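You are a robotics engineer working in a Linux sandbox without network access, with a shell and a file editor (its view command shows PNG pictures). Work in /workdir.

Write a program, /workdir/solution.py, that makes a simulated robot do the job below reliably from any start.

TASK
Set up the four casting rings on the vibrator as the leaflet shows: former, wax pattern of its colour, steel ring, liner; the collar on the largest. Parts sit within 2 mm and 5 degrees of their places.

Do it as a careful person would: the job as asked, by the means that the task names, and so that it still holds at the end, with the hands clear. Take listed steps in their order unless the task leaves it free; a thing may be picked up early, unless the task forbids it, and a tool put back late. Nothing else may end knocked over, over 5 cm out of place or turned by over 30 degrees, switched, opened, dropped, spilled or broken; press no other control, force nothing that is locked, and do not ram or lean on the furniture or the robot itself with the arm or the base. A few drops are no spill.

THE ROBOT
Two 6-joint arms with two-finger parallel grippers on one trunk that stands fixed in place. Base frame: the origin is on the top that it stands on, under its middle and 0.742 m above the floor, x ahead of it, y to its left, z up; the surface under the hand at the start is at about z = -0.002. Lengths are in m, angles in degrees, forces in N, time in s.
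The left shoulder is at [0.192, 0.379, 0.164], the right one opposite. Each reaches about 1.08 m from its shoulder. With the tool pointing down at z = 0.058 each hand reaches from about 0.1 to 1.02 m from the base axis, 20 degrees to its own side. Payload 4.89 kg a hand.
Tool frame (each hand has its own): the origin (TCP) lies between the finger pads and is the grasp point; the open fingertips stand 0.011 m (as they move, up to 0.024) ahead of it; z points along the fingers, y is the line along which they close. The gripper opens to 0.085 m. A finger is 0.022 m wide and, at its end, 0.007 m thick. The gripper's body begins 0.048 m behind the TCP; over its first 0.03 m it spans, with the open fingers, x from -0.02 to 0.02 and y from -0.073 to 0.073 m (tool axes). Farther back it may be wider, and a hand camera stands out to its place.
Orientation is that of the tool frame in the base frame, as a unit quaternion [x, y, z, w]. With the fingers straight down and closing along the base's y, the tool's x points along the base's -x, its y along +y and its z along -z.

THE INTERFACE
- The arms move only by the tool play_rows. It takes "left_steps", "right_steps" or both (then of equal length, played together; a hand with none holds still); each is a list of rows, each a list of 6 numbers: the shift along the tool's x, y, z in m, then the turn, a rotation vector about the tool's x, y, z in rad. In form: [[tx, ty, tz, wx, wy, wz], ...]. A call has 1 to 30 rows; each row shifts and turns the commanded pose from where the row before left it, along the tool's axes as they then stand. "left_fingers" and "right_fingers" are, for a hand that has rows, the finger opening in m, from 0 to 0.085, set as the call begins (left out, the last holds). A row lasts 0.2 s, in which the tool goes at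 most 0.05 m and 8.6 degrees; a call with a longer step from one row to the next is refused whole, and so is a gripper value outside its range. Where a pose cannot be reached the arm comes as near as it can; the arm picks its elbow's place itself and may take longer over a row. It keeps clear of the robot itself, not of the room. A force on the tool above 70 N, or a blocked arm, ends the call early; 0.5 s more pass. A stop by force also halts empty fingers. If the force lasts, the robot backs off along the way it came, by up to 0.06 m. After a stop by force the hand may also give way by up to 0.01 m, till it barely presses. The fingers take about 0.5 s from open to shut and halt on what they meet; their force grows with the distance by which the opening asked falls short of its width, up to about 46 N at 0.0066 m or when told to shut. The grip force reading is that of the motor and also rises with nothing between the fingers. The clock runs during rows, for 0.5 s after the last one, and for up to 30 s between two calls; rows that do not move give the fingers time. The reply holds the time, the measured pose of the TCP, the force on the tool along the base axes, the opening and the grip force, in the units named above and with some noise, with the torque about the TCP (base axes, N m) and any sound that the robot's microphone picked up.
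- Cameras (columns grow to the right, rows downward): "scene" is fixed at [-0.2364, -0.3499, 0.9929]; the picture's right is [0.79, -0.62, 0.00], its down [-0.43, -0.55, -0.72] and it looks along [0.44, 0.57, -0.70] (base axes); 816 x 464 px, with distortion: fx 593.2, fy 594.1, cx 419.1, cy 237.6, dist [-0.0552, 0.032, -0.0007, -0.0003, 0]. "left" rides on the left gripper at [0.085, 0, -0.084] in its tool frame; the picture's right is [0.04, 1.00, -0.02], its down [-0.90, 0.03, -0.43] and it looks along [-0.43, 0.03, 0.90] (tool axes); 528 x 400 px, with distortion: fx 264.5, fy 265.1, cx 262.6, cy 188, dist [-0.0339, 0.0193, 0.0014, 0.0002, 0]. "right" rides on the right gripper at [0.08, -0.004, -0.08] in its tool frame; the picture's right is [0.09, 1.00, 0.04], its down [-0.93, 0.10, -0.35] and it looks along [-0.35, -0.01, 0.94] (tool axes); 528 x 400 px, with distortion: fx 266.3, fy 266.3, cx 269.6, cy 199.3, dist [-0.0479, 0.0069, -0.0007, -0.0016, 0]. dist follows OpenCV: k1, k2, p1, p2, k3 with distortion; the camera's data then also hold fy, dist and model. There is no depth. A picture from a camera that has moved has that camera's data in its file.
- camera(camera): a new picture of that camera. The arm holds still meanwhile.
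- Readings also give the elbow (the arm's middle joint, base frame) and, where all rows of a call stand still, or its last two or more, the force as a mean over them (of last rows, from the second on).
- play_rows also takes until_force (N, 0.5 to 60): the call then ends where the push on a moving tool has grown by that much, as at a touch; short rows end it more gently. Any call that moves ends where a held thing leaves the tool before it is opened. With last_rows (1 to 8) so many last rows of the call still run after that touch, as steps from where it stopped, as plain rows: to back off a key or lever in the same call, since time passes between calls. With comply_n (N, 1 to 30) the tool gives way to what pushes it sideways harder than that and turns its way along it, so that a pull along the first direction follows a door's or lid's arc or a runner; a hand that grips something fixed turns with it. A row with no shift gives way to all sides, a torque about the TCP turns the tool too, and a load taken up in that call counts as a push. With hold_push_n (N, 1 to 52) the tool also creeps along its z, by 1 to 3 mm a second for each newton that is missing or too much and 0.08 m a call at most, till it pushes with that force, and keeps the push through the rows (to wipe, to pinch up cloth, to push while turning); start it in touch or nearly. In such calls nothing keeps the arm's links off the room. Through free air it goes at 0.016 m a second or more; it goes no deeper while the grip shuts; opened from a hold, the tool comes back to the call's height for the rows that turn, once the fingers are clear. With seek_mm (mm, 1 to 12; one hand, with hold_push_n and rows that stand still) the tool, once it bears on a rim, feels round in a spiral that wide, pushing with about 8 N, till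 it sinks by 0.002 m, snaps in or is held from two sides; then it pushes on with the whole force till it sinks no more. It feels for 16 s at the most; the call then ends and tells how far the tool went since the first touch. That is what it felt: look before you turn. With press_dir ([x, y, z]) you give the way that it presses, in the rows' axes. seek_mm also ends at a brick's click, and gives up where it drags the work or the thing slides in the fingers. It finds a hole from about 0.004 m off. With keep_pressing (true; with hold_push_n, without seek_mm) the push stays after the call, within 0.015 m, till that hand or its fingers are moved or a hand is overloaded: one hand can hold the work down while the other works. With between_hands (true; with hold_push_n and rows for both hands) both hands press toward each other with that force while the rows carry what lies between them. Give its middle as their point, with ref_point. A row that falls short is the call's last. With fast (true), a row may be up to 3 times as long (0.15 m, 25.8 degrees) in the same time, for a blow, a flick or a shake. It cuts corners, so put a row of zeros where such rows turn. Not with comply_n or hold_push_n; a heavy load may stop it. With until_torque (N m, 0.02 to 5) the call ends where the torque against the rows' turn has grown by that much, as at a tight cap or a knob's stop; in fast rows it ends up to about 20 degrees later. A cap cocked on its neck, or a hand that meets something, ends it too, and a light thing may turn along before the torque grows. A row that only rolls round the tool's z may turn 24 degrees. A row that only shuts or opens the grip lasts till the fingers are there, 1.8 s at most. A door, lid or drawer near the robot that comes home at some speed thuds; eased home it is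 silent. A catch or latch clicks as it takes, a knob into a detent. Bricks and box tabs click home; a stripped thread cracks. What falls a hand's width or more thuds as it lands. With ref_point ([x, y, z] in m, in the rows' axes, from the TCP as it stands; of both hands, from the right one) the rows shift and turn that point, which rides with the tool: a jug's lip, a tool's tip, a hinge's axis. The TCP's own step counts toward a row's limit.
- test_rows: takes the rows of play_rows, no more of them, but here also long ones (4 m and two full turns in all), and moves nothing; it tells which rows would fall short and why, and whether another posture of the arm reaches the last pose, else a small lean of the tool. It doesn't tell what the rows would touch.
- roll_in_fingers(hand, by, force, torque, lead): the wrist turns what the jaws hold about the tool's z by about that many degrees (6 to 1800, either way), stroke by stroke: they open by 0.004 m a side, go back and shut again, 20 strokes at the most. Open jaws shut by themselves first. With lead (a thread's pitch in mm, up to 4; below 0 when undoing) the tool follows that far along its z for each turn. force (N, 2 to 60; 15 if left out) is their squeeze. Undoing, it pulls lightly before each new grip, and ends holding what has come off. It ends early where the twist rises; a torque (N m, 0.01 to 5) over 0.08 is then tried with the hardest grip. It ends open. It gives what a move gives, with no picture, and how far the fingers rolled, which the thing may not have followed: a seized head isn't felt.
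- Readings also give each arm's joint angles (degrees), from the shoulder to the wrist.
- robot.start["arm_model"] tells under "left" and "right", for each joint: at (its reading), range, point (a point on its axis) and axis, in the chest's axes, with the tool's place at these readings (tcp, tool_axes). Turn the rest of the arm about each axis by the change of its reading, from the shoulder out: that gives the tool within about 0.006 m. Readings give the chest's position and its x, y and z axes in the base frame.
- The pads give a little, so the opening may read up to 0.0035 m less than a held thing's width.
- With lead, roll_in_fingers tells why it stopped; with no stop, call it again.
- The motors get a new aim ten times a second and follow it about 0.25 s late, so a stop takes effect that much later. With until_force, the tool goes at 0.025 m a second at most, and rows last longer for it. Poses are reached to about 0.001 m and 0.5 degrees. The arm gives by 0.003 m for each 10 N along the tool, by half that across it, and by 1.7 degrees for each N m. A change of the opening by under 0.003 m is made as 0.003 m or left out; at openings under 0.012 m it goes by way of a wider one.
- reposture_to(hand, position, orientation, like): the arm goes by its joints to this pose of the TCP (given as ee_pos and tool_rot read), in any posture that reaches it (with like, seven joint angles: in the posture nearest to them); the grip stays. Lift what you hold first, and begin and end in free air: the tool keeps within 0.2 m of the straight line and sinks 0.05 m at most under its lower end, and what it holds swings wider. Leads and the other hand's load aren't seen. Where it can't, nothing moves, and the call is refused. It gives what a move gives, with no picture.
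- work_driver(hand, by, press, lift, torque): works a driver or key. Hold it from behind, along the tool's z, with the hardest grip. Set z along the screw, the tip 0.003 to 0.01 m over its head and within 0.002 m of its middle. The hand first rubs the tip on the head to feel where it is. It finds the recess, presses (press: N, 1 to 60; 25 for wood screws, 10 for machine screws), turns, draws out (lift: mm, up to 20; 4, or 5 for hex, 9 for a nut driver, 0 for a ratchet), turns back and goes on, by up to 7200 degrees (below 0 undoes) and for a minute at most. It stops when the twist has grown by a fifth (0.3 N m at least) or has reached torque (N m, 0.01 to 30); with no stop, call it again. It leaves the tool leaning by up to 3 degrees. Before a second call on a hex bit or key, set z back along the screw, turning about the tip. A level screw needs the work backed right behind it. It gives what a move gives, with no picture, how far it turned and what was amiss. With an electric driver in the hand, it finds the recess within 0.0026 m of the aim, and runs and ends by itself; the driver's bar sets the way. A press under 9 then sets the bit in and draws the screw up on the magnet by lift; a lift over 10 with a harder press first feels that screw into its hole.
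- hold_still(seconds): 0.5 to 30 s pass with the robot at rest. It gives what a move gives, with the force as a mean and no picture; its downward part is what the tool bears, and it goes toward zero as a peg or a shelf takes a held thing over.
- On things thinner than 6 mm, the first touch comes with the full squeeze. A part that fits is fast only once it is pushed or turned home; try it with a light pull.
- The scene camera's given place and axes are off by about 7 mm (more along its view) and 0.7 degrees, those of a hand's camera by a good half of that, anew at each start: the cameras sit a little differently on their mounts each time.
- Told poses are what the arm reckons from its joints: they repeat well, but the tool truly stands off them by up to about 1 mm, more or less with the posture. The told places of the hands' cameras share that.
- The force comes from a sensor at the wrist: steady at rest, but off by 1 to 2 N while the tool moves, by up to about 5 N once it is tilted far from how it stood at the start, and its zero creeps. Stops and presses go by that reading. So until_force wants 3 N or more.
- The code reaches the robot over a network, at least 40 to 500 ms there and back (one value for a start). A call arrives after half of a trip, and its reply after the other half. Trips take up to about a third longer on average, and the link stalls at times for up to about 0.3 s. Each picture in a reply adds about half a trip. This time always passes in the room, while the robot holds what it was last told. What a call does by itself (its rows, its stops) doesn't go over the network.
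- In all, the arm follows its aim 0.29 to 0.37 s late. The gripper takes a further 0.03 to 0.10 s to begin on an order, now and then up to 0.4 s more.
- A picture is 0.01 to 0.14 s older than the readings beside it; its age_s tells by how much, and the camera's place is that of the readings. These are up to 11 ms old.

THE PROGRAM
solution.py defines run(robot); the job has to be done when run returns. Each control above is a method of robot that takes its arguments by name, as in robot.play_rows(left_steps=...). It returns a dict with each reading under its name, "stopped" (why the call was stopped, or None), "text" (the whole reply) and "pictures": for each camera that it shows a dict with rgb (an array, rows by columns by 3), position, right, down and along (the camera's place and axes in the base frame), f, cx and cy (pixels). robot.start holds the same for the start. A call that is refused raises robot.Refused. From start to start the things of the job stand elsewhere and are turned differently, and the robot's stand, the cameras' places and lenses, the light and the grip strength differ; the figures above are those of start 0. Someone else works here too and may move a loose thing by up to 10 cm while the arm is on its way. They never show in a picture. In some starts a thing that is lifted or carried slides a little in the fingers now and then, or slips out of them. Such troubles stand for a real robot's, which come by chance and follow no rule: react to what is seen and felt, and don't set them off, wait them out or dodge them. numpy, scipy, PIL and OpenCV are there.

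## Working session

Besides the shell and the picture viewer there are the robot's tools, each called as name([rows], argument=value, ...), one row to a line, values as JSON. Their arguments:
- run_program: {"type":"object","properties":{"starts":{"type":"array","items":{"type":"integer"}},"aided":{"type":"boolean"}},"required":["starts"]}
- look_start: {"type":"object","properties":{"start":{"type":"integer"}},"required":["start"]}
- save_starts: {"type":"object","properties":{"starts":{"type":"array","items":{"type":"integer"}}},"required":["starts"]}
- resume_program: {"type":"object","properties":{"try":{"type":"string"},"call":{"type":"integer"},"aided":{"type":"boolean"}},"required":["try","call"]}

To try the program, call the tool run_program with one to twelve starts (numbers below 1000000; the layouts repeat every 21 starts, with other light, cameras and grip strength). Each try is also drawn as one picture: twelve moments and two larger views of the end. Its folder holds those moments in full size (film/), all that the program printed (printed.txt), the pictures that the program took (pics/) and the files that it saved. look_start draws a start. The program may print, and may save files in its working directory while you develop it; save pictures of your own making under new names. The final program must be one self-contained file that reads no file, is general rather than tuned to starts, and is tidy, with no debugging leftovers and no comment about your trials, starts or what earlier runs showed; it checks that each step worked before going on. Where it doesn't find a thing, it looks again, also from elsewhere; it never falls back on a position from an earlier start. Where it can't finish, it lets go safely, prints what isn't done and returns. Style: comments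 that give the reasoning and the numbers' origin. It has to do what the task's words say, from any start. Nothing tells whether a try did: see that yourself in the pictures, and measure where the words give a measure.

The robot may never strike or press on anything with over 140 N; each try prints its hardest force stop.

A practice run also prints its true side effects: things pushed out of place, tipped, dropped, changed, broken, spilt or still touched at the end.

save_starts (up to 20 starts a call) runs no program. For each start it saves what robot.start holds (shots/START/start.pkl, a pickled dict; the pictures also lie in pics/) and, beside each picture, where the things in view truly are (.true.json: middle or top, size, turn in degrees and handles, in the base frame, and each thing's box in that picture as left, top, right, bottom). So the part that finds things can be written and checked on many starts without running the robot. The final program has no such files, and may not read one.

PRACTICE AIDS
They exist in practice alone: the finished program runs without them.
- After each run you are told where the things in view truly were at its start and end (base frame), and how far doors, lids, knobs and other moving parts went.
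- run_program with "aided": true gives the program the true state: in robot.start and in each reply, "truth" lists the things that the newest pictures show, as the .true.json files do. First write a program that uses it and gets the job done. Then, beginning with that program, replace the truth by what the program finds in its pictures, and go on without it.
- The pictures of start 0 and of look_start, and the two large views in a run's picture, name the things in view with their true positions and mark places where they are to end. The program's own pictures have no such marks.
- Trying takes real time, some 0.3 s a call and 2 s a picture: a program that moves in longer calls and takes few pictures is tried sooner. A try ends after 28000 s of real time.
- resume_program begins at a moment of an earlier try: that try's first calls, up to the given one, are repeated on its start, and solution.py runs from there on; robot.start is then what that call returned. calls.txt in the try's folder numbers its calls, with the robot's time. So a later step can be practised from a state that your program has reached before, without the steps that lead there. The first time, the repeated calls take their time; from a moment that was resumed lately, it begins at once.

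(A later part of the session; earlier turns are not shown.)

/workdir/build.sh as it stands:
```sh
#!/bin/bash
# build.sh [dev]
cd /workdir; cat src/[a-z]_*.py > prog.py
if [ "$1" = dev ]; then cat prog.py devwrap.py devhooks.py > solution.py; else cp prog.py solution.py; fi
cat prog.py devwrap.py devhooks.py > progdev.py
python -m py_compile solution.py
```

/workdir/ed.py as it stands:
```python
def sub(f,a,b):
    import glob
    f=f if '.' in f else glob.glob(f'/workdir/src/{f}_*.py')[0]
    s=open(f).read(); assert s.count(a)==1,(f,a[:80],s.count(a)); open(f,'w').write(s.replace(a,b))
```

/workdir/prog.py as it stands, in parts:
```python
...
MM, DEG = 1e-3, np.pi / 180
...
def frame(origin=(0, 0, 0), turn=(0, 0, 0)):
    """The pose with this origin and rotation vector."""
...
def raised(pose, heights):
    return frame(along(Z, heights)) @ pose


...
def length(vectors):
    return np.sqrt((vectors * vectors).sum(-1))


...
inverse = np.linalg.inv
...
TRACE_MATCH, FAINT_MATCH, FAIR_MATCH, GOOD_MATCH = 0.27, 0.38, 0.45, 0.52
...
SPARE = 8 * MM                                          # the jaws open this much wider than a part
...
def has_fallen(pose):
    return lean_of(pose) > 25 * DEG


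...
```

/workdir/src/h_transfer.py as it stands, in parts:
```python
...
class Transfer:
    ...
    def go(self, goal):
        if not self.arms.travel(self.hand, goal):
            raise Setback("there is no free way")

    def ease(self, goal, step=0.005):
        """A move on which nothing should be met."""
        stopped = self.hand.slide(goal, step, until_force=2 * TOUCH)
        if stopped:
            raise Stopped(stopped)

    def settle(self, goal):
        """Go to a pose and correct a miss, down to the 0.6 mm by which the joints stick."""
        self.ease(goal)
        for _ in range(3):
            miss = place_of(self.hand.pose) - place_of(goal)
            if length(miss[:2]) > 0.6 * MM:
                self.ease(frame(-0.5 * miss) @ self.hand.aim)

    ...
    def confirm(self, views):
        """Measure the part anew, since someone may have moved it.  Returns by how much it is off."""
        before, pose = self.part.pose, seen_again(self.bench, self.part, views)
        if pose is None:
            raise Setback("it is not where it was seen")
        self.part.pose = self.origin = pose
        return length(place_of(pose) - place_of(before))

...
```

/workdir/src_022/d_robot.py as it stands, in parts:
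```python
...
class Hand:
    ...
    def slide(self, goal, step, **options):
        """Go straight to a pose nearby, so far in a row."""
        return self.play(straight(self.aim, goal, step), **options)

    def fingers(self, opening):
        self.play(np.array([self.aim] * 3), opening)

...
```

```bash
cd /workdir && cat src/g_*.py
```

```text
# ---------------------------------------------------------------------------- choosing a grip

# A hold: the yaws of the tool round the part that it allows, the point between the pads at each
# (in axes turned by that yaw), the width between the pads, how far the fingertips reach past
# that point, a cost that ranks it, and the slope of the closing line against the part's base.
Hold = namedtuple("Hold", "spins points width past cost slope", defaults=[0])
# A plan: that point and the part's pose in the tool's axes, and the part's pose at both ends.
Plan = namedtuple("Plan", "hand width pinch grip start goal")
SPARE = 8 * MM                                          # the jaws open this much wider than a part

# How far under a part's width the jaws are asked at first, with each further try and at the
# most, in mm, and the grip force in N that is enough.  Rubber gives about 1 N a millimetre.
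# Wax would be crushed by the 20 N that the jaws give from 1 mm under, so they creep up on it.
Squeeze = namedtuple("Squeeze", "first more most enough")
SQUEEZE = {"former": Squeeze(6, 3, 9, 2.5), "pattern": Squeeze(0.2, 0.13, 0.86, 1.8),
           "ring": Squeeze(2.5, 1, 3.5, 10), "liner": Squeeze(2, 1, 3, 8), "collar": Squeeze(1.2, 0.3, 2.7, 5)}


def ends_of(plan):
    """The tool's poses for picking and for placing."""
    return np.array([plan.start, plan.goal]) @ inverse(plan.grip)


def has_fallen(pose):
    return lean_of(pose) > 25 * DEG


def is_upside_down(pose):
    return bool(lean_of(pose) > 135 * DEG)


def holds_of(part, scale):
    def under_rim(depth):
        return (depth if is_upside_down(part.pose) else part.height * scale - depth) * Z

    spins = np.arange(24) * 15 * DEG
    if part.kind == "collar":
        # Too limp to be squeezed across, so it is taken by its wall; with the wall's curve over
        # a 22 mm pad, that is 7 mm thick.
        depth = 6 * MM * scale
        return [Hold(spins, side * 25.8 * MM * scale * Y + under_rim(depth), 7 * MM, depth, 0) for side in (-1, 1)]
    if part.kind != "pattern":
        # Only the top 10 mm of a former stand out of its seat, and a liner has to be let go as
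        # high over its place as it is gripped deep; so these two are gripped short.
        depth = {"former": 4.1 * scale, "liner": 5, "ring": 9}[part.kind] * MM
        return [Hold(spins, under_rim(depth), 2 * part.radius * scale, depth, 0)]
    # A pattern is steadiest where a pad lies along the hub or on two heads at once.
    by_heads = {0: [(spins[3::6], 0), (spins[::6], 2)], 1: [(spins[::4], 0), (spins[2::4], 4)],
                2: [(spins[::12], 2)], 3: [(spins, 8)]}
    by_hub = {0: [], 1: [], 2: [spins[6::12]], 3: [spins]}
    holds = [Hold(some, 14 * MM * scale * Z, 2 * HUB[0, 0] * scale, 3.3 * MM, 0) for some in by_hub[part.size]]
    level = (26 if is_upside_down(part.pose) else 28) * MM              # the heads are full from 25 to 31
    for some, cost in by_heads[part.size]:
        heads = carry_points(turned(Z, -some), part.heads() + level * Z) * scale
        across = heads[..., 1:2]
        sides = [np.abs(across - end) < 0.1 * MM for end in (across.min(1)[:, None], across.max(1)[:, None])]
        points = np.mean([(heads * side).sum(1) / side.sum(1) for side in sides], 0)
        # The jaws first feel a head when they are 8.5 mm apart over it.
        holds.append(Hold(some, points, np.ptp(across[0]) + 8.5 * MM * scale, 11 * MM, cost))
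    if has_fallen(part.pose):                           # end to end, to get it away from a wall
        holds.append(Hold(spins, part.height * scale / 2 * Z, part.height * scale, 3.3 * MM, 10, np.pi / 2))
    return holds


class Planner:
    """Ranks the ways to take a part from where it is to where it is wanted."""

    # Leaning about the closing line keeps the pads flat on the part, and moves the wrist by up to
    # 0.15 m: out to the far side of the bench, or away from an arm's foot.  A part that has
    # fallen over needs a far greater angle between the tool and its axis.
    TILTS = np.array([0, -8, 8, -16, 16, -24, 24, -34, 34]) * DEG
    FALLEN_TILTS = np.arange(-165, 166, 10) * DEG
    # A leaning pad dips one corner, so it may have to pinch near that corner: so far aside of
    # its middle and behind its tip, at this cost.
    PINCHES = [(side * aside * MM, past * MM, 8 - past + aside / 3) for side in (-1, 1)
               for aside, past in ((4, 5), (4, 3), (7, 5), (7, 3), (7.5, 2.2), (8.4, 1.7))]

    def __init__(self, arms):
        self.arms, self.bench = arms, arms.bench
        self.tried = {part: [] for part in self.bench.parts}

    def _cost(self, hand, poses, balls, without):
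        """How awkward it is to come straight down to each pose; infinite where that cannot be."""
        lean, costs = np.pi - lean_of(poses), np.full(poses.shape[:-2], np.inf)
        steep = lean < 72 * DEG
        if steep.any():
            column = raised(poses[steep], np.array([0, 0.012, 0.025, 0.045])[:, None])
            gaps = (self.bench.distance(carry_points(column, balls[:, :3]), without) - balls[:, 3]).min(0)
            room = self.arms.freedom(hand, raised(poses[steep], np.array([0, 0.05, 0.1])[:, None])).min(0)
            cost = (np.exp(-np.maximum(gaps, 0) / (3 * MM)).sum(-1) + 5 * np.exp(-np.maximum(room, -0.01) / 0.018)
                    + lean[steep] / (16 * DEG) + (lean[steep] / (45 * DEG)) ** 4)
            costs[steep] = np.where((gaps.min(-1) > 0.8 * MM) & (room > -8 * MM), cost, np.inf)
        return costs

    def _offers_with(self, part, start, goal, hand, hold, pinch):
        """The cheapest plans with one hand and hold, each with its cost."""
        tilts = self.FALLEN_TILTS if has_fallen(start) else self.TILTS
        tools = (turned(Z, hold.spins) @ frame(hold.points, hold.slope * X) @ DOWN
                 @ turned(Y, tilts[:, None]) @ frame(-pinch))
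        balls = gripper_balls(hold.width + SPARE)
        levels = carry_points(tools, balls[:, :3])[..., 2] / self.bench.scale      # along the part's axis
        picking = self._cost(hand, start @ tools, balls, [part])
        if part.kind == "collar":
            # A leaning pad that dips deeper than this lies across too much of the wall's curve.
            picking[(levels if is_upside_down(start) else part.height - levels).max(-1) > 15 * MM] = np.inf
        # A liner is let go with the fingers over its ring, and the collar's finger is over the bore.
        passed = [part, self.bench.support(part)] if part.kind in ("liner", "collar") else [part]
        placing = self._cost(hand, goal @ tools, balls, passed)
        # As they squeeze, the fingers come over the rim of a seat.  They may land on it, but not
        # before the part is half way in.
        squeezing = gripper_balls(hold.width - SQUEEZE[part.kind].first * MM)
        placing[self.arms.gap(goal @ tools, squeezing, passed) < -2 * MM] = np.inf
        turns = wrapped(hold.spins - hold.spins[:, None])
        turning = 0.4 * np.abs(yaw_of(goal @ turned(Z, turns) @ inverse(start)))
        if part.kind == "pattern" and not has_fallen(goal):
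            # The pads must leave the peg free.  The heads are to stand as in the leaflet; where
            # that is out of reach, the pattern is stood in its former anyhow and turned afterwards.
            placing[levels.min(-1) < HUB[0, 1] + MM] = np.inf
            turning += 20 * (np.abs(part.twist(turns)) > DEG) + 6 * (np.abs(turns) > DEG) * (not has_fallen(start))
        costs = picking[:, :, None] + placing[:, None] + turning
        # Either end may yet prove out of reach, so the best plan for each pose at each end is offered.
        for other_end in (1, 2):
            best = np.where(costs == costs.min(other_end, keepdims=True), costs, np.inf)
            count = min(20, np.isfinite(best).sum())
            for tilt, pick, place in zip(*np.unravel_index(np.argsort(best, None)[:count], best.shape)):
                yield best[tilt, pick, place], Plan(hand, hold.width, pinch, inverse(tools[tilt, pick]),
                                                    start, goal @ turned(Z, turns[pick, place]))

    def offers(self, part, goal):
        starts, offers = [part.pose], []
        if part.kind in ("ring", "liner") and has_fallen(part.pose):
            starts.append(self.bench.end_for_end(part, part.pose))
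        for start, hand, hold in itertools.product(starts, self.arms.by_readiness(), holds_of(part, self.bench.scale)):
            for aside, past, extra in [(0, hold.past, 0)] + self.PINCHES:
                pinch = np.array([aside, 0, fingertip(hold.width) - past])
                offers += [(cost + extra + hold.cost + 0.7 * self.arms.resting(hand), plan)
                           for cost, plan in self._offers_with(part, start, goal, hand, hold, pinch)]
        return offers

    def _faulty_end(self, part, plan):
        """The end (0 or 1) to which there is no free way that the robot's own check passes, or None."""
        hand, (pick, place) = plan.hand, ends_of(plan)
        carry = next(self.arms.ways(hand, raised(pick, 0.015), raised(place, self.bench.overhead(part)),
                                    self.arms.balls(plan.width, part, plan.grip), part), None)
        if carry is None:
            return 1
        self.arms.rest(self.arms.other(hand))
        if abs(hand.asked - plan.width - SPARE) > MM:                   # the check goes by the opening
            hand.fingers(plan.width + SPARE)
        reach = self.arms.way_to(hand, raised(pick, 0.03))
        if reach is None:
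            return 0
        # The check overlooks misses under 3 mm, so it also gets poses that far to each side.
        reach = np.concatenate([reach, frame(circle(0, 3.5 * MM, 5)) @ pick])
        if not hand.allows(reach, 6):
            return 0
        return None if hand.allows(np.concatenate([reach, carry, place[None]])) else 1

    def choose(self, part, goals):
        """The cheapest plan that can be carried out, or None.  A plan that is refused, or was
        tried before, makes those dearer that hold the same hand within about 25 degrees of it."""
        offers = [offer for goal in goals for offer in self.offers(part, goal)]
        if not offers:
            return None
        costs, plans = np.array([cost for cost, _ in offers]), [plan for _, plan in offers]
        turns = np.array([ends_of(plan)[:, :3, :3] for plan in plans])

        def likeness(plan):
            cosines = ((turns * ends_of(plan)[:, :3, :3]).sum((2, 3)) - 1) / 2
            return ramp(cosines.T, np.cos(25 * DEG), 1) * [other.hand is plan.hand for other in plans]

        for plan in self.tried[part]:
            costs += 2 * likeness(plan).sum(0)
        for _ in range(min(60, len(plans))):
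            best = costs.argmin()
            end = self._faulty_end(part, plans[best])
            if end is None:
                self.tried[part].append(plans[best])
                return plans[best]
            costs += 2 * likeness(plans[best])[end]
            costs[best] = np.inf
        return None

    def lay_bys(self, part):
        """Poses on the table for a part that cannot go straight to its place, in lists that bring it
        ever less upright; the last only gives it more room.  Past their tipping points, a former
        settles on its base from 68 degrees and a pattern on its side from 120.  The poses lie within
        the patch where the kit was laid out, since only there all things on the table are known."""
        bench, radius, height = self.bench, part.radius * self.bench.scale, part.height * self.bench.scale
        kit = np.array([place_of(inverse(bench.vibrator) @ other.first_pose) for other in bench.parts
                        if other.first_pose is not None])
        spots = grid(np.zeros(3), 0.3, 0.018)
        spots = carry_points(bench.vibrator, spots[((spots > kit.min(0)) & (spots < kit.max(0)))[:, :2].all(1)])
        # The part needs its own room, and is better off with more, since it may roll or tip.
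        around, own = grid(8 * MM * Z, 0.06, 0.007), np.hypot(radius, height / 2) + 0.01
        blocked = bench.distance(spots[:, None] + around, [part]) < 0
        crowding = np.where((blocked & (length(around) < own)).any(1), np.inf, 0.2 * blocked.sum(1))
        # A hand has to get at the end that is up now, at 45 degrees and with its camera either way.
        opening, upside_down = 2 * radius + 2 * SPARE, is_upside_down(part.pose)
        end = (bench.end_for_end(part, frame()) if upside_down else frame()) @ frame(height * Z)
        tools = end @ DOWN @ turned(Y, -np.pi / 4) @ frame(-(fingertip(opening) + SPARE) * Z, along(Z, [0, np.pi]))
        leans = np.array({"former": (0, 68, 90, 180), "pattern": (90, 120, 180)}.get(part.kind, (0, 90, 180)))
        for lean in leans[leans <= (180 if upside_down else 90 * has_fallen(part.pose))] * DEG:
            middles = spots + (abs(np.cos(lean)) * height / 2 + np.sin(lean) * radius) * Z
            turns = turned(Z, np.arange(12) * 30 * DEG) @ turned(Y, lean)
            poses = bench.about_middle(part, middles[:, None], turns).reshape(-1, 4, 4)
            costs = [crowding.repeat(len(turns)) + self._cost(hand, poses @ tool, gripper_balls(opening), [part])
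                     for hand in self.arms.by_readiness() for tool in tools]
            yield poses[list({cost.argmin() for cost in costs if cost.min() < np.inf})]
```

```bash
cd /workdir && cat src/h_*.py
```

```text
# ------------------------------------------------------------------------------- the assembly

TOUCH = 4                                               # N; the force reading errs by up to 2


class Transfer:
    """One attempt to take one part to its place."""

    def __init__(self, arms, part, plan):
        self.arms, self.bench, self.part = arms, arms.bench, part
        self.plan, self.hand = plan, plan.hand
        part.pose = self.origin = plan.start
        self.lifted = False

    def go(self, goal):
        if not self.arms.travel(self.hand, goal):
            raise Setback("there is no free way")

    def ease(self, goal, step=0.005):
        """A move on which nothing should be met."""
        stopped = self.hand.slide(goal, step, until_force=2 * TOUCH)
        if stopped:
            raise Stopped(stopped)

    def settle(self, goal):
        """Go to a pose and correct a miss, down to the 0.6 mm by which the joints stick."""
        self.ease(goal)
        for _ in range(3):
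            miss = place_of(self.hand.pose) - place_of(goal)
            if length(miss[:2]) > 0.6 * MM:
                self.ease(frame(-0.5 * miss) @ self.hand.aim)

    def peek(self, above, point):
        """Look at a point under a pose.  If there is room, the hand stands back for it, so that
        it shows clear of the fingers and of whatever is held."""
        hand, camera = self.hand, above @ self.hand.camera
        sight, offset = camera[:3, :3] @ (Z - 0.22 * Y), point - place_of(camera)
        back = (offset - sight * offset[2] / min(sight[2], -0.2)) * (X + Y)
        back *= min(1, 0.06 / length(back))
        balls = self.arms.balls(hand.opening, hand.held, hand.grip)
        for share, higher in ((1, 0), (1, 0.03), (0.5, 0.03), (0, 0.06), (0, 0.03), (0, 0)):
            goal = frame(share * back + higher * Z) @ above
            if share and (self.arms.gap(goal, balls, [hand.held]) < 10 * MM or self.arms.freedom(hand, goal) < 0):
                continue
            if self.arms.travel(hand, goal):
                return hand.look()
        raise Setback("there is no free way")

    def confirm(self, views):
        """Measure the part anew, since someone may have moved it.  Returns by how much it is off."""
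        before, pose = self.part.pose, seen_again(self.bench, self.part, views)
        if pose is None:
            raise Setback("it is not where it was seen")
        self.part.pose = self.origin = pose
        return length(place_of(pose) - place_of(before))

    def pick(self):
        part, hand, grip = self.part, self.hand, self.plan.grip
        first = self.peek(raised(part.pose @ inverse(grip), 0.05), self.bench.middle(part, part.pose))
        self.confirm([first])
        # A last look, with the fingertips just over the part.  That one is from the side, and
        # the two together place the part better than either.
        goal = part.pose @ inverse(grip)
        top = carry_points(goal, self.arms.balls(0, part, grip)[len(gripper_balls(0)):, :3])[:, 2].max()
        self.go(raised(goal, top + 8 * MM - self.tips(goal)))
        last = hand.look()
        if self.confirm([last]) > 2.5 * MM:
            raise Setback("it has been moved")
        self.confirm([first, last])
        self.settle(part.pose @ inverse(grip))
        self.close()
        # The jaws centre the part between them; along the pads it stays where it was.
        hand.held, hand.grip = part, inverse(hand.pose) @ part.pose
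        hand.grip[1, 3] = grip[1, 3]
        self.lifted = True

    def tips(self, tool):
        """The height of the lowest corner of the fingers."""
        return carry_points(tool, gripper_balls(self.hand.opening)[:, :3])[:, 2].min()

    def close(self):
        hand, width = self.hand, self.plan.width
        first, more, most, enough = SQUEEZE[self.part.kind]
        if self.part.kind == "pattern" and has_fallen(self.origin):
            first -= 6 * more                           # its heads may meet the pads corner first
        for squeeze in np.arange(first, most + 1e-6, more) * MM:
            # The jaws make no step under 3 mm, and from that near they also arrive gently.
            if squeeze < 3.3 * MM:
                hand.fingers(width - squeeze + 3.3 * MM)
            hand.fingers(width - squeeze)
            if self.part.kind == "former":
                hand.fingers(None)                      # rubber takes a second to come to rest
            if hand.reading("grasp_force") >= enough:
                break
        if hand.reading("grasp_force") < enough / 4 or hand.opening > width + 1.5 * MM:
            raise Setback("the jaws did not close on it")

    def check_grip(self, view):
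        """Measure the part in the fingers.  One picture tells distance poorly, so the simplest
        story that fits is believed: it stayed put, it sank and swung, or it slid any way."""
        part, hand = self.part, self.hand
        squash = np.eye(4)
        if part.kind == "former":                       # it grows in height by half its squeeze
            squeeze = np.clip(1 - hand.opening / self.plan.width, 0, 0.25)
            squash[:3, :3] += squeeze * (np.outer(Z, Z) / 2 - np.outer(hand.grip[1, :3], hand.grip[1, :3]))
        pivot = hand.pose @ frame(self.plan.pinch, np.arctan2(hand.pose[2, 0], hand.pose[2, 2]) * Y)
        swings = 1 if part.kind == "pattern" else 5     # wax is too light to swing of itself
        plays = np.repeat([MM, DEG], 3) * [[0.3, 0.4, 0.1, 0.7, 0.3, 0.7], [0.1, 0.4, 4, 1, swings, 1],
                                           [4, 0.4, 4, 1.5, 7, 2]]
        best = Finder(self.bench, part, [view], squash).simplest(part.pose, plays, pivot)
        if best.match < FAIR_MATCH and hand.reading("grasp_force") < 1:
            hand.held = hand.grip = None
            part.pose = frame(place_of(part.pose) * (X + Y) + self.bench.table * Z)
            raise Setback("it slipped out of the fingers")
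        if best.match >= FAIR_MATCH:
            part.pose, hand.grip = best.pose, inverse(hand.pose) @ best.pose

    def home(self):
        return frame(place_of(self.bench.home(self.part)), turn_of(self.plan.goal))

    def over(self, height):
        """The tool's pose that holds the part so high over its place."""
        return raised(self.home() @ inverse(self.hand.grip), height)

    def height(self):
        return place_of(self.hand.pose @ self.hand.grip)[2] - place_of(self.home())[2]

    def lift(self):
        """Go up a little; first aside, if the part may be under the rim of the vibrator's plate."""
        part, hand, (box, half) = self.part, self.hand, self.bench.boxes["vibrator"]
        middle = self.bench.middle(part, inverse(box) @ hand.pose @ hand.grip)
        outward = box[:3, :3] @ (middle - np.clip(middle, -half, half))
        if middle[2] < half[2] and length(outward) < max(part.radius, part.height / 2) * self.bench.scale + 2 * MM:
            self.ease(frame(5 * MM * unit(outward) + MM * Z) @ hand.aim, 0.003)
        self.ease(raised(hand.aim, 0.015), 0.003)

    def carry(self):
        """Bring the part near its place, and measure both from there: so close by, the errors of
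        the arm and of the camera are the same for the two."""
        support, overhead = self.bench.support(self.part), self.bench.overhead(self.part)
        self.lift()
        view = self.peek(self.over(overhead), self.bench.middle(support, support.pose))
        self.check_grip(view)
        # Half hidden, a former's rim is easily confused with its seat's; so look close by first.
        sighting = Finder(self.bench, support, [view]).simplest(support.pose, [play_of(0.6, 0), play_of(2, 0)])
        if sighting.match >= FAIR_MATCH:
            support.pose = sighting.pose
        elif sighting.seen > 0.25 and sighting.match < TRACE_MATCH:
            raise Setback(f"the {support.name} is not where it was seen")
        self.go(self.over(overhead))

    def lower(self, end):
        """Go straight down till the part is that high over its place, or rests on something."""
        # A brush with the wall on the way in stops the arm too, so go on while it still sinks.
        for _ in range(5):
            before = self.height()
            stopped = self.hand.slide(raised(self.hand.aim, end - 0.7 * MM - before), 0.002, until_force=TOUCH)
            if stopped and "force" not in stopped:
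                raise Stopped(stopped)
            if not stopped or not end + 0.5 * MM < self.height() < min(before, self.bench.mouth(self.part)) - MM:
                break

    def insert(self, attempt):
        """Returns whether the part went in.  Later attempts are made a little to each side: least
        with a ring, which is measured well but has as little as 0.4 mm of play."""
        mouth, pitch = self.bench.mouth(self.part), (0.2 if self.part.kind == "ring" else 0.6) * MM
        aside = pitch * np.sqrt(max(attempt - 1, 0)) * radial(np.array(attempt * 2.4))
        self.settle(frame(aside) @ self.over(mouth + 2.5 * MM))
        self.lower(0)
        # A peg that misses its socket slides down beside it, to within 2.5 mm of its place.
        if self.height() > (2 * MM if self.part.kind == "pattern" else 0.6 * mouth):
            return False
        # A lightly held part that met the rim may have given way in the fingers instead.
        self.check_grip(self.hand.look())
        # The collar's ends look alike, but the wrong one goes 3 mm less far over the ring.
        if self.part.kind == "collar" and abs(self.height() - 3.2 * MM) < 1.2 * MM:
            self.origin, self.hand.grip = self.bench.end_for_end(self.part, np.array([self.origin, self.hand.grip]))
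            raise Setback("it is upside down")
        return self.height() < 0.65 * mouth

    def insert_liner(self, attempt):
        """A liner has 0.3 mm of play, less than the arm can aim.  So it is dipped in aslant, its
        low edge is leant against the ring's far wall, which lines the two up, and it is righted."""
        hand, mouth, radius = self.hand, self.bench.mouth(self.part), self.part.radius * self.bench.scale
        ahead = radial(np.arange(8) * np.pi / 4 + attempt)
        slant = np.arcsin(3.8 * MM / radius)            # the low edge is 3.8 mm under the middle

        def dipped(share, push, depth):
            edge = place_of(self.home()) + radius * ahead + mouth * Z
            return (frame(edge + (push * ahead - depth * Z) * MM, share * slant * np.cross(Z, ahead))
                    @ frame(-edge) @ self.over(mouth))

        stages = np.array([dipped(*stage) for stage in (
            (1, -2.5, -6), (1, -2.5, 2.3), (1, 0.5, 2.3), (0.5, 1, 2.3), (0, 1.4, 2.6), (0, 1, 5), (0, 0, 9))])
        balls = self.arms.balls(hand.opening)
        room = np.minimum(self.arms.freedom(hand, stages[2]), self.arms.gap(stages[2], balls, [self.part]))
        stages = stages[:, np.argmax(np.minimum(room, 0.02))]
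        self.settle(stages[0])
        way = np.concatenate([np.concatenate([straight(start, goal, 1.2 * MM), [goal] * 2])
                              for start, goal in zip(stages, stages[1:])])
        hand.play(way, until_force=2 * TOUCH)
        if self.height() > mouth - 3 * MM:
            return False
        # It is let go once the fingertips are just over the ring, and slides down the rest.
        end = place_of(self.home())[2] + mouth + 2 * MM - self.tips(self.over(0))
        self.settle(self.over(mouth - 10 * MM))
        self.lower(end)
        return self.height() < end + 6 * MM

    def release(self):
        hand = self.hand
        if hand.held:
            self.part.pose = hand.pose @ hand.grip
        hand.held = hand.grip = None
        # The collar's wall curves round the finger inside it, which has to leave along its length.
        inside = self.part.kind == "collar"
        hand.fingers(self.plan.width + SPARE + 6 * MM * inside)
        if inside:
            hand.slide(hand.aim @ frame(-0.02 * Z), 0.004)
        hand.slide(raised(hand.aim, 0.035), 0.005)

    def inspect(self):
        """Two views give the part's height and lean as well as its place."""
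        views = [self.hand.look(), self.peek(raised(self.hand.aim, 0.005), place_of(self.home()))]
        if not seen_home(self.bench, self.part, views, FAINT_MATCH):
            raise Setback("it does not sit right")

    def fit(self):
        self.pick()
        for attempt in range(8):
            try:
                self.carry()
                if (self.insert_liner if self.part.kind == "liner" else self.insert)(attempt):
                    break
            except Stopped:
                self.check_grip(self.hand.look())
                slid = place_of(self.hand.grip) - place_of(self.plan.grip)
                if length(slid) > 3 * MM and length(place_of(self.part.pose) - place_of(self.origin)) < 0.03:
                    raise Setback("it slid in the fingers as it was lifted") from None
        else:
            raise Setback("it does not go in")
        self.release()
        self.inspect()

    def set_down(self, pose):
        hand = self.hand
        self.lift()
        self.go(raised(pose @ inverse(hand.grip), 0.02))
        hand.slide(pose @ inverse(hand.grip), 0.002, until_force=TOUCH)

    def set_aside(self):
        self.pick()
        self.set_down(self.plan.goal)
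        self.release()
        self.part.lost = True                           # it may roll a little

    def back_out(self):
        """After a setback: put what is held back where it came from, and get clear."""
        hand = self.hand
        self.part.lost = True
        if hand.held:
            try:
                self.set_down(self.origin)
            except Setback:                             # then on whatever lies under the hand
                if hand.reading("grasp_force") > 1:
                    hand.slide(raised(hand.aim, self.bench.table - self.tips(hand.aim)), 0.003, until_force=TOUCH)
        self.release()
```

```bash
cd /workdir && sed -i 's/^DROPS = .*/DROPS = {}/' devhooks.py && bash build.sh dev && cp -r src src_024 && grep -n "^DROPS\|^DRILL" solution.py; awk 'length>120 {print FILENAME": "FNR}' src/*.py
```

```text
2031:DROPS = {}
2032:DRILL = True
src/f_survey.py: 230
```

run_program(starts=[100,103,107], aided=true)

```text
start 100: the program ran to its end; ended at 1396 s after 929 calls; force stops 0; side effects: none; picture: runs/025_start100/film.png
truly, at the start (base frame, m): red rubber former middle [0.347, 0.527, 0.001], turned -85.0 degrees; red wax pattern middle [0.262, 0.591, 0.019], turned -87.0 degrees; large casting ring middle [0.452, 0.3, 0.018], turned -71.0 degrees; large ring liner middle [0.301, 0.198, 0.017], turned -87.0 degrees; blue rubber former middle [0.152, 0.526, 0.001], turned -88.0 degrees; blue wax pattern middle [0.342, 0.593, 0.019], turned -87.0 degrees; medium casting ring middle [0.278, 0.259, 0.017], turned -85.0 degrees; medium ring liner middle [0.37, 0.171, 0.015], turned -77.0 degrees; green rubber former middle [0.423, 0.503, 0.001], turned -87.0 degrees; green wax pattern middle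 [0.222, 0.589, 0.019], turned -87.0 degrees; small ring liner middle [0.439, 0.189, 0.014], turned -109.0 degrees; yellow rubber former middle [0.28, 0.516, 0.001], turned -87.0 degrees; yellow wax pattern middle [0.302, 0.592, 0.019], turned -87.0 degrees; mini casting ring middle [0.379, 0.254, 0.014], turned -90.0 degrees; mini ring liner middle [0.223, 0.206, 0.012], turned -111.0 degrees; orange overflow collar middle [0.422, 0.58, 0.002], turned -165.0 degrees
truly, at the end (base frame, m): red rubber former middle [0.339, 0.436, 0.059], turned -86.0 degrees; red wax pattern middle [0.339, 0.436, 0.076], turned -87.0 degrees; large casting ring middle [0.339, 0.436, 0.083], turned -71.0 degrees; large ring liner middle [0.339, 0.437, 0.081], turned -84.0 degrees; blue rubber former middle [0.343, 0.352, 0.059], turned -93.0 degrees; blue wax pattern middle [0.343, 0.351, 0.076], turned -88.0 degrees; medium casting ring middle [0.278, 0.259, 0.017], turned -85.0 degrees; medium ring liner middle [0.371, 0.171, 0.015], turned -76.0 degrees; green rubber former middle [0.259, 0.433, 0.059], turned -82.0 degrees; green wax pattern middle [0.259, 0.433, 0.076], turned -87.0 degrees; small casting ring middle [0.156, 0.244, 0.015], turned -107.0 degrees; small ring liner middle [0.439, 0.189, 0.014], turned -109.0 degrees; yellow rubber former middle [0.264, 0.348, 0.059], turned -176.0 degrees; yellow wax pattern middle [0.264, 0.348, 0.076], turned -87.0 degrees; mini casting ring middle [0.379, 0.254, 0.014], turned -90.0 degrees; mini ring liner middle [0.223, 0.206, 0.012], turned -111.0 degrees

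start 103: the program ran to its end; ended at 1517 s after 891 calls; force stops 0; side effects: none; picture: runs/025_start103/film.png
truly, at the start (base frame, m): red rubber former middle [0.409, 0.506, 0.009], turned -95.0 degrees; red wax pattern middle [0.331, 0.577, 0.026], turned -95.0 degrees; large casting ring middle [0.495, 0.311, 0.026], turned -84.0 degrees; large ring liner middle [0.31, 0.167, 0.024], turned -84.0 degrees; blue rubber former middle [0.197, 0.403, 0.009], turned -68.0 degrees; blue wax pattern middle [0.408, 0.569, 0.026], turned -95.0 degrees; medium casting ring middle [0.304, 0.255, 0.024], turned -113.0 degrees; medium ring liner middle [0.383, 0.172, 0.023], turned -127.0 degrees; green rubber former middle [0.48, 0.472, 0.009], turned -104.0 degrees; green wax pattern middle [0.292, 0.581, 0.026], turned -95.0 degrees; small casting ring middle [0.211, 0.24, 0.023], turned -117.0 degrees; small ring liner middle [0.472, 0.119, 0.022], turned -97.0 degrees; yellow rubber former middle [0.253, 0.533, 0.009], turned -101.0 degrees; yellow wax pattern middle [0.369, 0.574, 0.026], turned -95.0 degrees; mini casting ring middle [0.468, 0.241, 0.022], turned -79.0 degrees; mini ring liner middle [0.185, 0.169, 0.02], turned -108.0 degrees
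truly, at the end (base frame, m): red rubber former middle [0.386, 0.413, 0.065], turned -96.0 degrees; red wax pattern middle [0.386, 0.413, 0.081], turned -97.0 degrees; large casting ring middle [0.386, 0.412, 0.088], turned -90.0 degrees; large ring liner middle [0.386, 0.412, 0.086], turned 131.0 degrees; blue rubber former middle [0.378, 0.332, 0.065], turned -67.0 degrees; blue wax pattern middle [0.378, 0.33, 0.081], turned -95.0 degrees; medium casting ring middle [0.304, 0.255, 0.024], turned -113.0 degrees; medium ring liner middle [0.383, 0.172, 0.023], turned -127.0 degrees; green rubber former middle [0.308, 0.419, 0.065], turned -93.0 degrees; green wax pattern middle [0.308, 0.419, 0.081], turned -95.0 degrees; small casting ring middle [0.211, 0.24, 0.023], turned -118.0 degrees; small ring liner middle [0.472, 0.119, 0.022], turned -97.0 degrees; yellow rubber former middle [0.302, 0.339, 0.065], turned -101.0 degrees; yellow wax pattern middle [0.303, 0.339, 0.081], turned -95.0 degrees; mini casting ring middle [0.468, 0.241, 0.022], turned -79.0 degrees; mini ring liner middle [0.185, 0.169, 0.02], turned -108.0 degrees

start 107: the program ran to its end; ended at 1469 s after 937 calls; force stops 0; side effects: none; picture: runs/025_start107/film.png
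truly, at the start (base frame, m): red rubber former middle [0.41, 0.484, 0.003], turned -95.0 degrees; red wax pattern middle [0.33, 0.556, 0.021], turned -95.0 degrees; large casting ring middle [0.494, 0.294, 0.021], turned -84.0 degrees; large ring liner middle [0.32, 0.149, 0.019], turned -102.0 degrees; blue rubber former middle [0.185, 0.44, 0.003], turned -121.0 degrees; blue wax pattern middle [0.412, 0.548, 0.021], turned -95.0 degrees; medium casting ring middle [0.209, 0.319, 0.019], turned -106.0 degrees; medium ring liner middle [0.385, 0.22, 0.017], turned -79.0 degrees; green rubber former middle [0.499, 0.438, 0.003], turned -116.0 degrees; green wax pattern middle [0.289, 0.559, 0.021], turned -95.0 degrees; small casting ring middle [0.262, 0.227, 0.017], turned -107.0 degrees; small ring liner middle [0.424, 0.099, 0.016], turned -104.0 degrees; yellow rubber former middle [0.315, 0.503, 0.003], turned -92.0 degrees; yellow wax pattern middle [0.371, 0.553, 0.021], turned -95.0 degrees; mini casting ring middle [0.458, 0.197, 0.016], turned -78.0 degrees; mini ring liner middle [0.204, 0.224, 0.014], turned -76.0 degrees
truly, at the end (base frame, m): red rubber former middle [0.389, 0.394, 0.062], turned -95.0 degrees; red wax pattern middle [0.389, 0.394, 0.08], turned -94.0 degrees; large casting ring middle [0.389, 0.393, 0.086], turned -82.0 degrees; large ring liner middle [0.388, 0.393, 0.085], turned -102.0 degrees; blue rubber former middle [0.382, 0.308, 0.062], turned -122.0 degrees; blue wax pattern middle [0.382, 0.306, 0.08], turned -95.0 degrees; medium casting ring middle [0.209, 0.319, 0.019], turned -106.0 degrees; medium ring liner middle [0.385, 0.22, 0.017], turned -79.0 degrees; green rubber former middle [0.307, 0.4, 0.062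], turned -115.0 degrees; green wax pattern middle [0.307, 0.401, 0.08], turned -93.0 degrees; small casting ring middle [0.262, 0.227, 0.017], turned -107.0 degrees; small ring liner middle [0.424, 0.099, 0.016], turned -104.0 degrees; yellow rubber former middle [0.3, 0.314, 0.062], turned -109.0 degrees; yellow wax pattern middle [0.3, 0.314, 0.08], turned -95.0 degrees; mini casting ring middle [0.458, 0.197, 0.016], turned -78.0 degrees; mini ring liner middle [0.204, 0.224, 0.014], turned -76.0 degrees
```

```bash
cd /workdir && for s in 100 103 107; do echo "#### $s"; awk '/== large orange collar/{f=1} f' runs/025_start$s/out.txt | grep -v "^  see \|measure#" | cut -c1-170; done
```

```text
#### 100
== large orange collar left w 7.0 tilt 135 pinch 4 lean 180->90 yaw -87->-90 call 541 t 801.3
  close under 2.10 read -1.3 F 9.3
  SEARCH#1 large orange collar True placed False [290. 173.  19.] 90  T[422. 580.   2.] tilt 0 age 528 cpu 5
== large orange collar left w 7.0 tilt 55 pinch 4 lean 90->0 yaw 77->93 call 596 t 899.8
The large orange collar: stopped in row 9 (left hand): the force on the tool changed by as much as was asked; the commanded pose now lies on the row's line, as far along 
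  LOOSE
  SEARCH#2 large orange collar True placed False [289. 173.  20.] 90  T[422. 580.   2.] tilt 0 age 596 cpu 5
== large orange collar left w 7.0 tilt 65 pinch -4 lean 90->0 yaw -99->-57 call 664 t 999.2
The large orange collar: stopped in row 9 (left hand): the force on the tool changed by as much as was asked; the commanded pose now lies on the row's line, as far along 
  LOOSE
  SEARCH#3 large orange collar True placed False [315. 165.  20.] 90  T[422. 580.   2.] tilt 0 age 665 cpu 4
== large orange collar right w 7.0 tilt 55 pinch 4 lean 90->0 yaw 78->123 call 735 t 1105.2
The large orange collar: stopped in row 9 (right hand): the force on the tool changed by as much as was asked; the commanded pose now lies on the row's line, as far along
  LOOSE
  SEARCH#4 large orange collar True placed False [324. 161.  20.] 90  T[422. 580.   2.] tilt 0 age 735 cpu 5
== large orange collar left w 7.0 tilt 55 pinch 4 lean 90->0 yaw 67->123 call 806 t 1217.0
The large orange collar: stopped in row 6 (left hand): the force on the tool changed by as much as was asked; the commanded pose now lies on the row's line, as far along 
  LOOSE
  SEARCH#5 large orange collar True placed False [320. 162.  20.] 90  T[422. 580.   2.] tilt 0 age 806 cpu 5
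== large orange collar left w 7.0 tilt 65 pinch -4 lean 90->0 yaw -116->93 call 874 t 1315.1
The large orange collar: stopped in row 8 (left hand): the force on the tool changed by as much as was asked; the commanded pose now lies on the row's line, as far along 
  LOOSE
  REVIEW lost: []
Not in place: mini steel ring, small steel ring, medium steel ring, mini white liner, small white liner, medium white liner, large orange collar.
real 1138 cpu 240 calls 929 views 179
#### 103
== large orange collar left w 7.0 tilt 135 pinch 4 lean 180->90 yaw -35->60 call 777 t 1308.7
  close under 2.10 read -1.5 F 51.5
  test_rows: left hand would fall short: row 18, 19, 20, 21, 22, 23, 24, 26, 27, 28 (row 18: the arm would meet the robot's body; short by 0.001 m and 6.0 degrees; anothe
  test_rows: left hand would fall short: row 15, 16, 17, 18, 19, 20, 21, 22, 23, 24, 28, 29 (row 15: the arm would meet the robot's body; short by 0.0 m and 6.0 degrees; 
  test_rows: left hand would fall short: row 19, 20, 21, 22, 23, 24, 25, 27, 28, 29 (row 19: the arm would meet the robot's body; short by 0.001 m and 5.0 degrees; anothe
  test_rows: left hand would fall short: row 16, 17, 18, 19, 20, 21, 22, 23, 24, 25, 29, 30 (row 16: the arm would meet the robot's body; short by 0.0 m and 6.0 degrees; 
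  test_rows: left hand would fall short: row 22, 23, 24, 25, 26, 28, 29, 30 (row 22: the arm would meet the robot's body; short by 0.0 m and 7.0 degrees; another posture 
  test_rows: left hand would fall short: row 19, 20, 21, 22, 23, 24, 25, 27, 28, 29 (row 19: the arm would meet the robot's body; short by 0.001 m and 5.0 degrees; anothe
  test_rows: left hand would fall short: row 16, 17, 18, 19, 20, 21, 22, 23, 24, 25, 29, 30 (row 16: the arm would meet the robot's body; short by 0.0 m and 5.0 degrees; 
  test_rows: left hand would fall short: row 22, 23, 24, 25, 26, 28, 29, 30 (row 22: the arm would meet the robot's body; short by 0.0 m and 7.0 degrees; another posture 
  SEARCH#3 large orange collar True placed False [195. 542.  11.] 0  cpu 5
== large orange collar left w 7.0 tilt 16 pinch 0 lean 0->0 yaw -125->-125 call 843 t 1426.6
  close under 1.20 read -0.3 F 6.0
  held v151 collar m 0.93 [0.  0.4 0. ][-0.7  0.6  0.1]
  held v152 collar m 0.96 [ 0.1 -0.   0. ][-0.5  0.4  0.2]
  insert True #0 height 0.6 mouth 7.7 stops []
  REVIEW lost: []
Not in place: mini steel ring, small steel ring, medium steel ring, mini white liner, small white liner, medium white liner.
real 1266 cpu 212 calls 891 views 158
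#### 107
== large orange collar left w 7.0 tilt 135 pinch 4 lean 180->90 yaw -35->-0 call 569 t 852.6
  close under 1.50 read -1.2 F 12.1
  SEARCH#1 large orange collar True placed False [186. 116.  23.] 90  T[186. 116.  23.] tilt 90 age 0 cpu 5
== large orange collar left w 7.0 tilt 55 pinch 4 lean 90->0 yaw -168->-110 call 620 t 948.4
The large orange collar: stopped in row 9 (left hand): the force on the tool changed by as much as was asked; the commanded pose now lies on the row's line, as far along 
  LOOSE
  SEARCH#2 large orange collar True placed False [185. 115.  23.] 90  T[185. 115.  23.] tilt 90 age 0 cpu 5
== large orange collar left w 7.0 tilt 35 pinch -4 lean 90->0 yaw 9->25 call 689 t 1050.4
The large orange collar: stopped in row 10 (left hand): the force on the tool changed by as much as was asked; the commanded pose now lies on the row's line, as far along
  LOOSE
  SEARCH#3 large orange collar True placed False [186. 110.  23.] 90  T[185. 110.  23.] tilt 90 age 0 cpu 5
== large orange collar left w 7.0 tilt 35 pinch 4 lean 90->0 yaw -173->160 call 759 t 1158.2
The large orange collar: stopped in row 8 (left hand): the force on the tool changed by as much as was asked; the commanded pose now lies on the row's line, as far along 
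  LOOSE
  SEARCH#4 large orange collar True placed False [223. 117.   9.] 10  T[223. 117.   9.] tilt 170 age 0 cpu 5
== large orange collar left w 7.0 tilt 8 pinch 0 lean 10->0 yaw 108->115 call 827 t 1251.7
  close under 1.20 read 0.6 F 70.1
  held v154 collar m 0.92 [ 0.  -0.4  0. ][-0.1  0.2 -0. ]
  held v155 collar m 0.95 [-0.2 -0.1  0. ][-0.2  0.3  0.5]
The large orange collar: it is upside down.
  SEARCH#5 large orange collar True placed False [223. 118.   9.] 171  T[223. 118.   9.] tilt 171 age 0 cpu 5
  REVIEW lost: []
== large orange collar left w 7.0 tilt 135 pinch 4 lean 171->90 yaw 96->90 call 900 t 1395.2
  close under 1.50 read -2.0 F 12.2
  REVIEW lost: []
Not in place: mini steel ring, small steel ring, medium steel ring, mini white liner, small white liner, medium white liner, large orange collar.
real 1247 cpu 274 calls 937 views 170
```

```bash
cd /workdir && python - <<'EOF'
from ed import sub
sub('h', '''        self.go(raised(goal, top + 8 * MM - self.tips(goal)))
''', '''        self.go(raised(self.beside(goal), top + 8 * MM - self.tips(goal)))
''')
sub('h', '''        self.confirm([first, last])
        self.settle(part.pose @ inverse(grip))
''', '''        self.confirm([first, last])
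        goal = part.pose @ inverse(grip)
        self.ease(self.beside(goal))
        self.settle(goal)
''')
sub('h', '''    def tips(self, tool):
''', '''    def beside(self, tool):
        """Where the hand comes down to a grip and goes up from it.  That is the grip itself, unless
        a finger has to pass sideways into the bore of a collar that stands on edge."""
        axis = (tool @ self.plan.grip)[:3, 2] * -np.sign(self.plan.grip[2, 2])
        return frame(18 * MM * axis * (X + Y) * (self.part.kind == "collar")) @ tool

    def tips(self, tool):
''')
sub('h', '''        # The collar's wall curves round the finger inside it, which has to leave along its length.
        inside = self.part.kind == "collar"
        hand.fingers(self.plan.width + SPARE + 6 * MM * inside)
        if inside:
            hand.slide(hand.aim @ frame(-0.02 * Z), 0.004)
        hand.slide(raised(hand.aim, 0.035), 0.005)
''', '''        # The collar's wall curves round the finger inside it, so that has to stand farther off.
        hand.fingers(self.plan.width + SPARE + 6 * MM * (self.part.kind == "collar"))
        hand.slide(self.beside(hand.aim), 0.004)
        hand.slide(raised(hand.aim, 0.035), 0.005)
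''')
sub('f', '''                if lead.match > max(TRACE_MATCH, best.match - 0.2) and all(length(place - old) > 0.012 for old in examined):
''', '''                is_new = all(length(place - old) > 0.012 for old in examined)
                if is_new and lead.match > max(TRACE_MATCH, best.match - 0.2):
''')
EOF
grep -n "def settle" -A8 src/h_transfer.py | head -12; sed -n '/    def play(/,/return None/p' src/d_robot.py | tail -5
```

```text
27:    def settle(self, goal):
28-        """Go to a pose and correct a miss, down to the 0.6 mm by which the joints stick."""
29-        self.ease(goal)
30-        for _ in range(3):
31-            miss = place_of(self.hand.pose) - place_of(goal)
32-            if length(miss[:2]) > 0.6 * MM:
33-                self.ease(frame(-0.5 * miss) @ self.hand.aim)
34-
35-    def peek(self, above, point):
                return stopped or "the arm fell short"
        if way > 0.01:
            # Half of a miss is taken for an error of the aim; the rest is the joints sticking.
            self.aim = self.aim @ frame(place_of(miss) / 2, turn_of(miss) / 2)
        return None
```

```bash
cd /workdir && python - <<'EOF'
from ed import sub
sub('h', '''        self.ease(self.beside(goal))
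''', '''        if has_fallen(part.pose):
            self.ease(self.beside(goal))
''')
sub('h', '''        hand.slide(self.beside(hand.aim), 0.004)
''', '''        if has_fallen(self.part.pose):
            hand.slide(self.beside(hand.aim), 0.004)
''')
EOF
grep -n "beside" src/h_transfer.py; bash build.sh dev
```

```text
67:        self.go(raised(self.beside(goal), top + 8 * MM - self.tips(goal)))
74:            self.ease(self.beside(goal))
82:    def beside(self, tool):
181:        # A peg that misses its socket slides down beside it, to within 2.5 mm of its place.
229:            hand.slide(self.beside(hand.aim), 0.004)
```

run_program(starts=[100,107,110], aided=true)

```text
start 100: the simulator could not run this start; take another

start 107: the simulator could not run this start; take another

start 110: the simulator could not run this start; take another
```

```bash
cd /workdir; ls -d runs/02[5-9]* ; ls runs/026_start100 2>/dev/null | head; df -h /workdir /tmp | tail -2; du -sh runs; python -c "import solution; print('imports fine')"
```

```text
runs/025_start100
runs/025_start103
runs/025_start107
/dev/vda        252G   14G   68G  17% /
/dev/vda        252G   14G   68G  17% /
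12G	runs
imports fine
```

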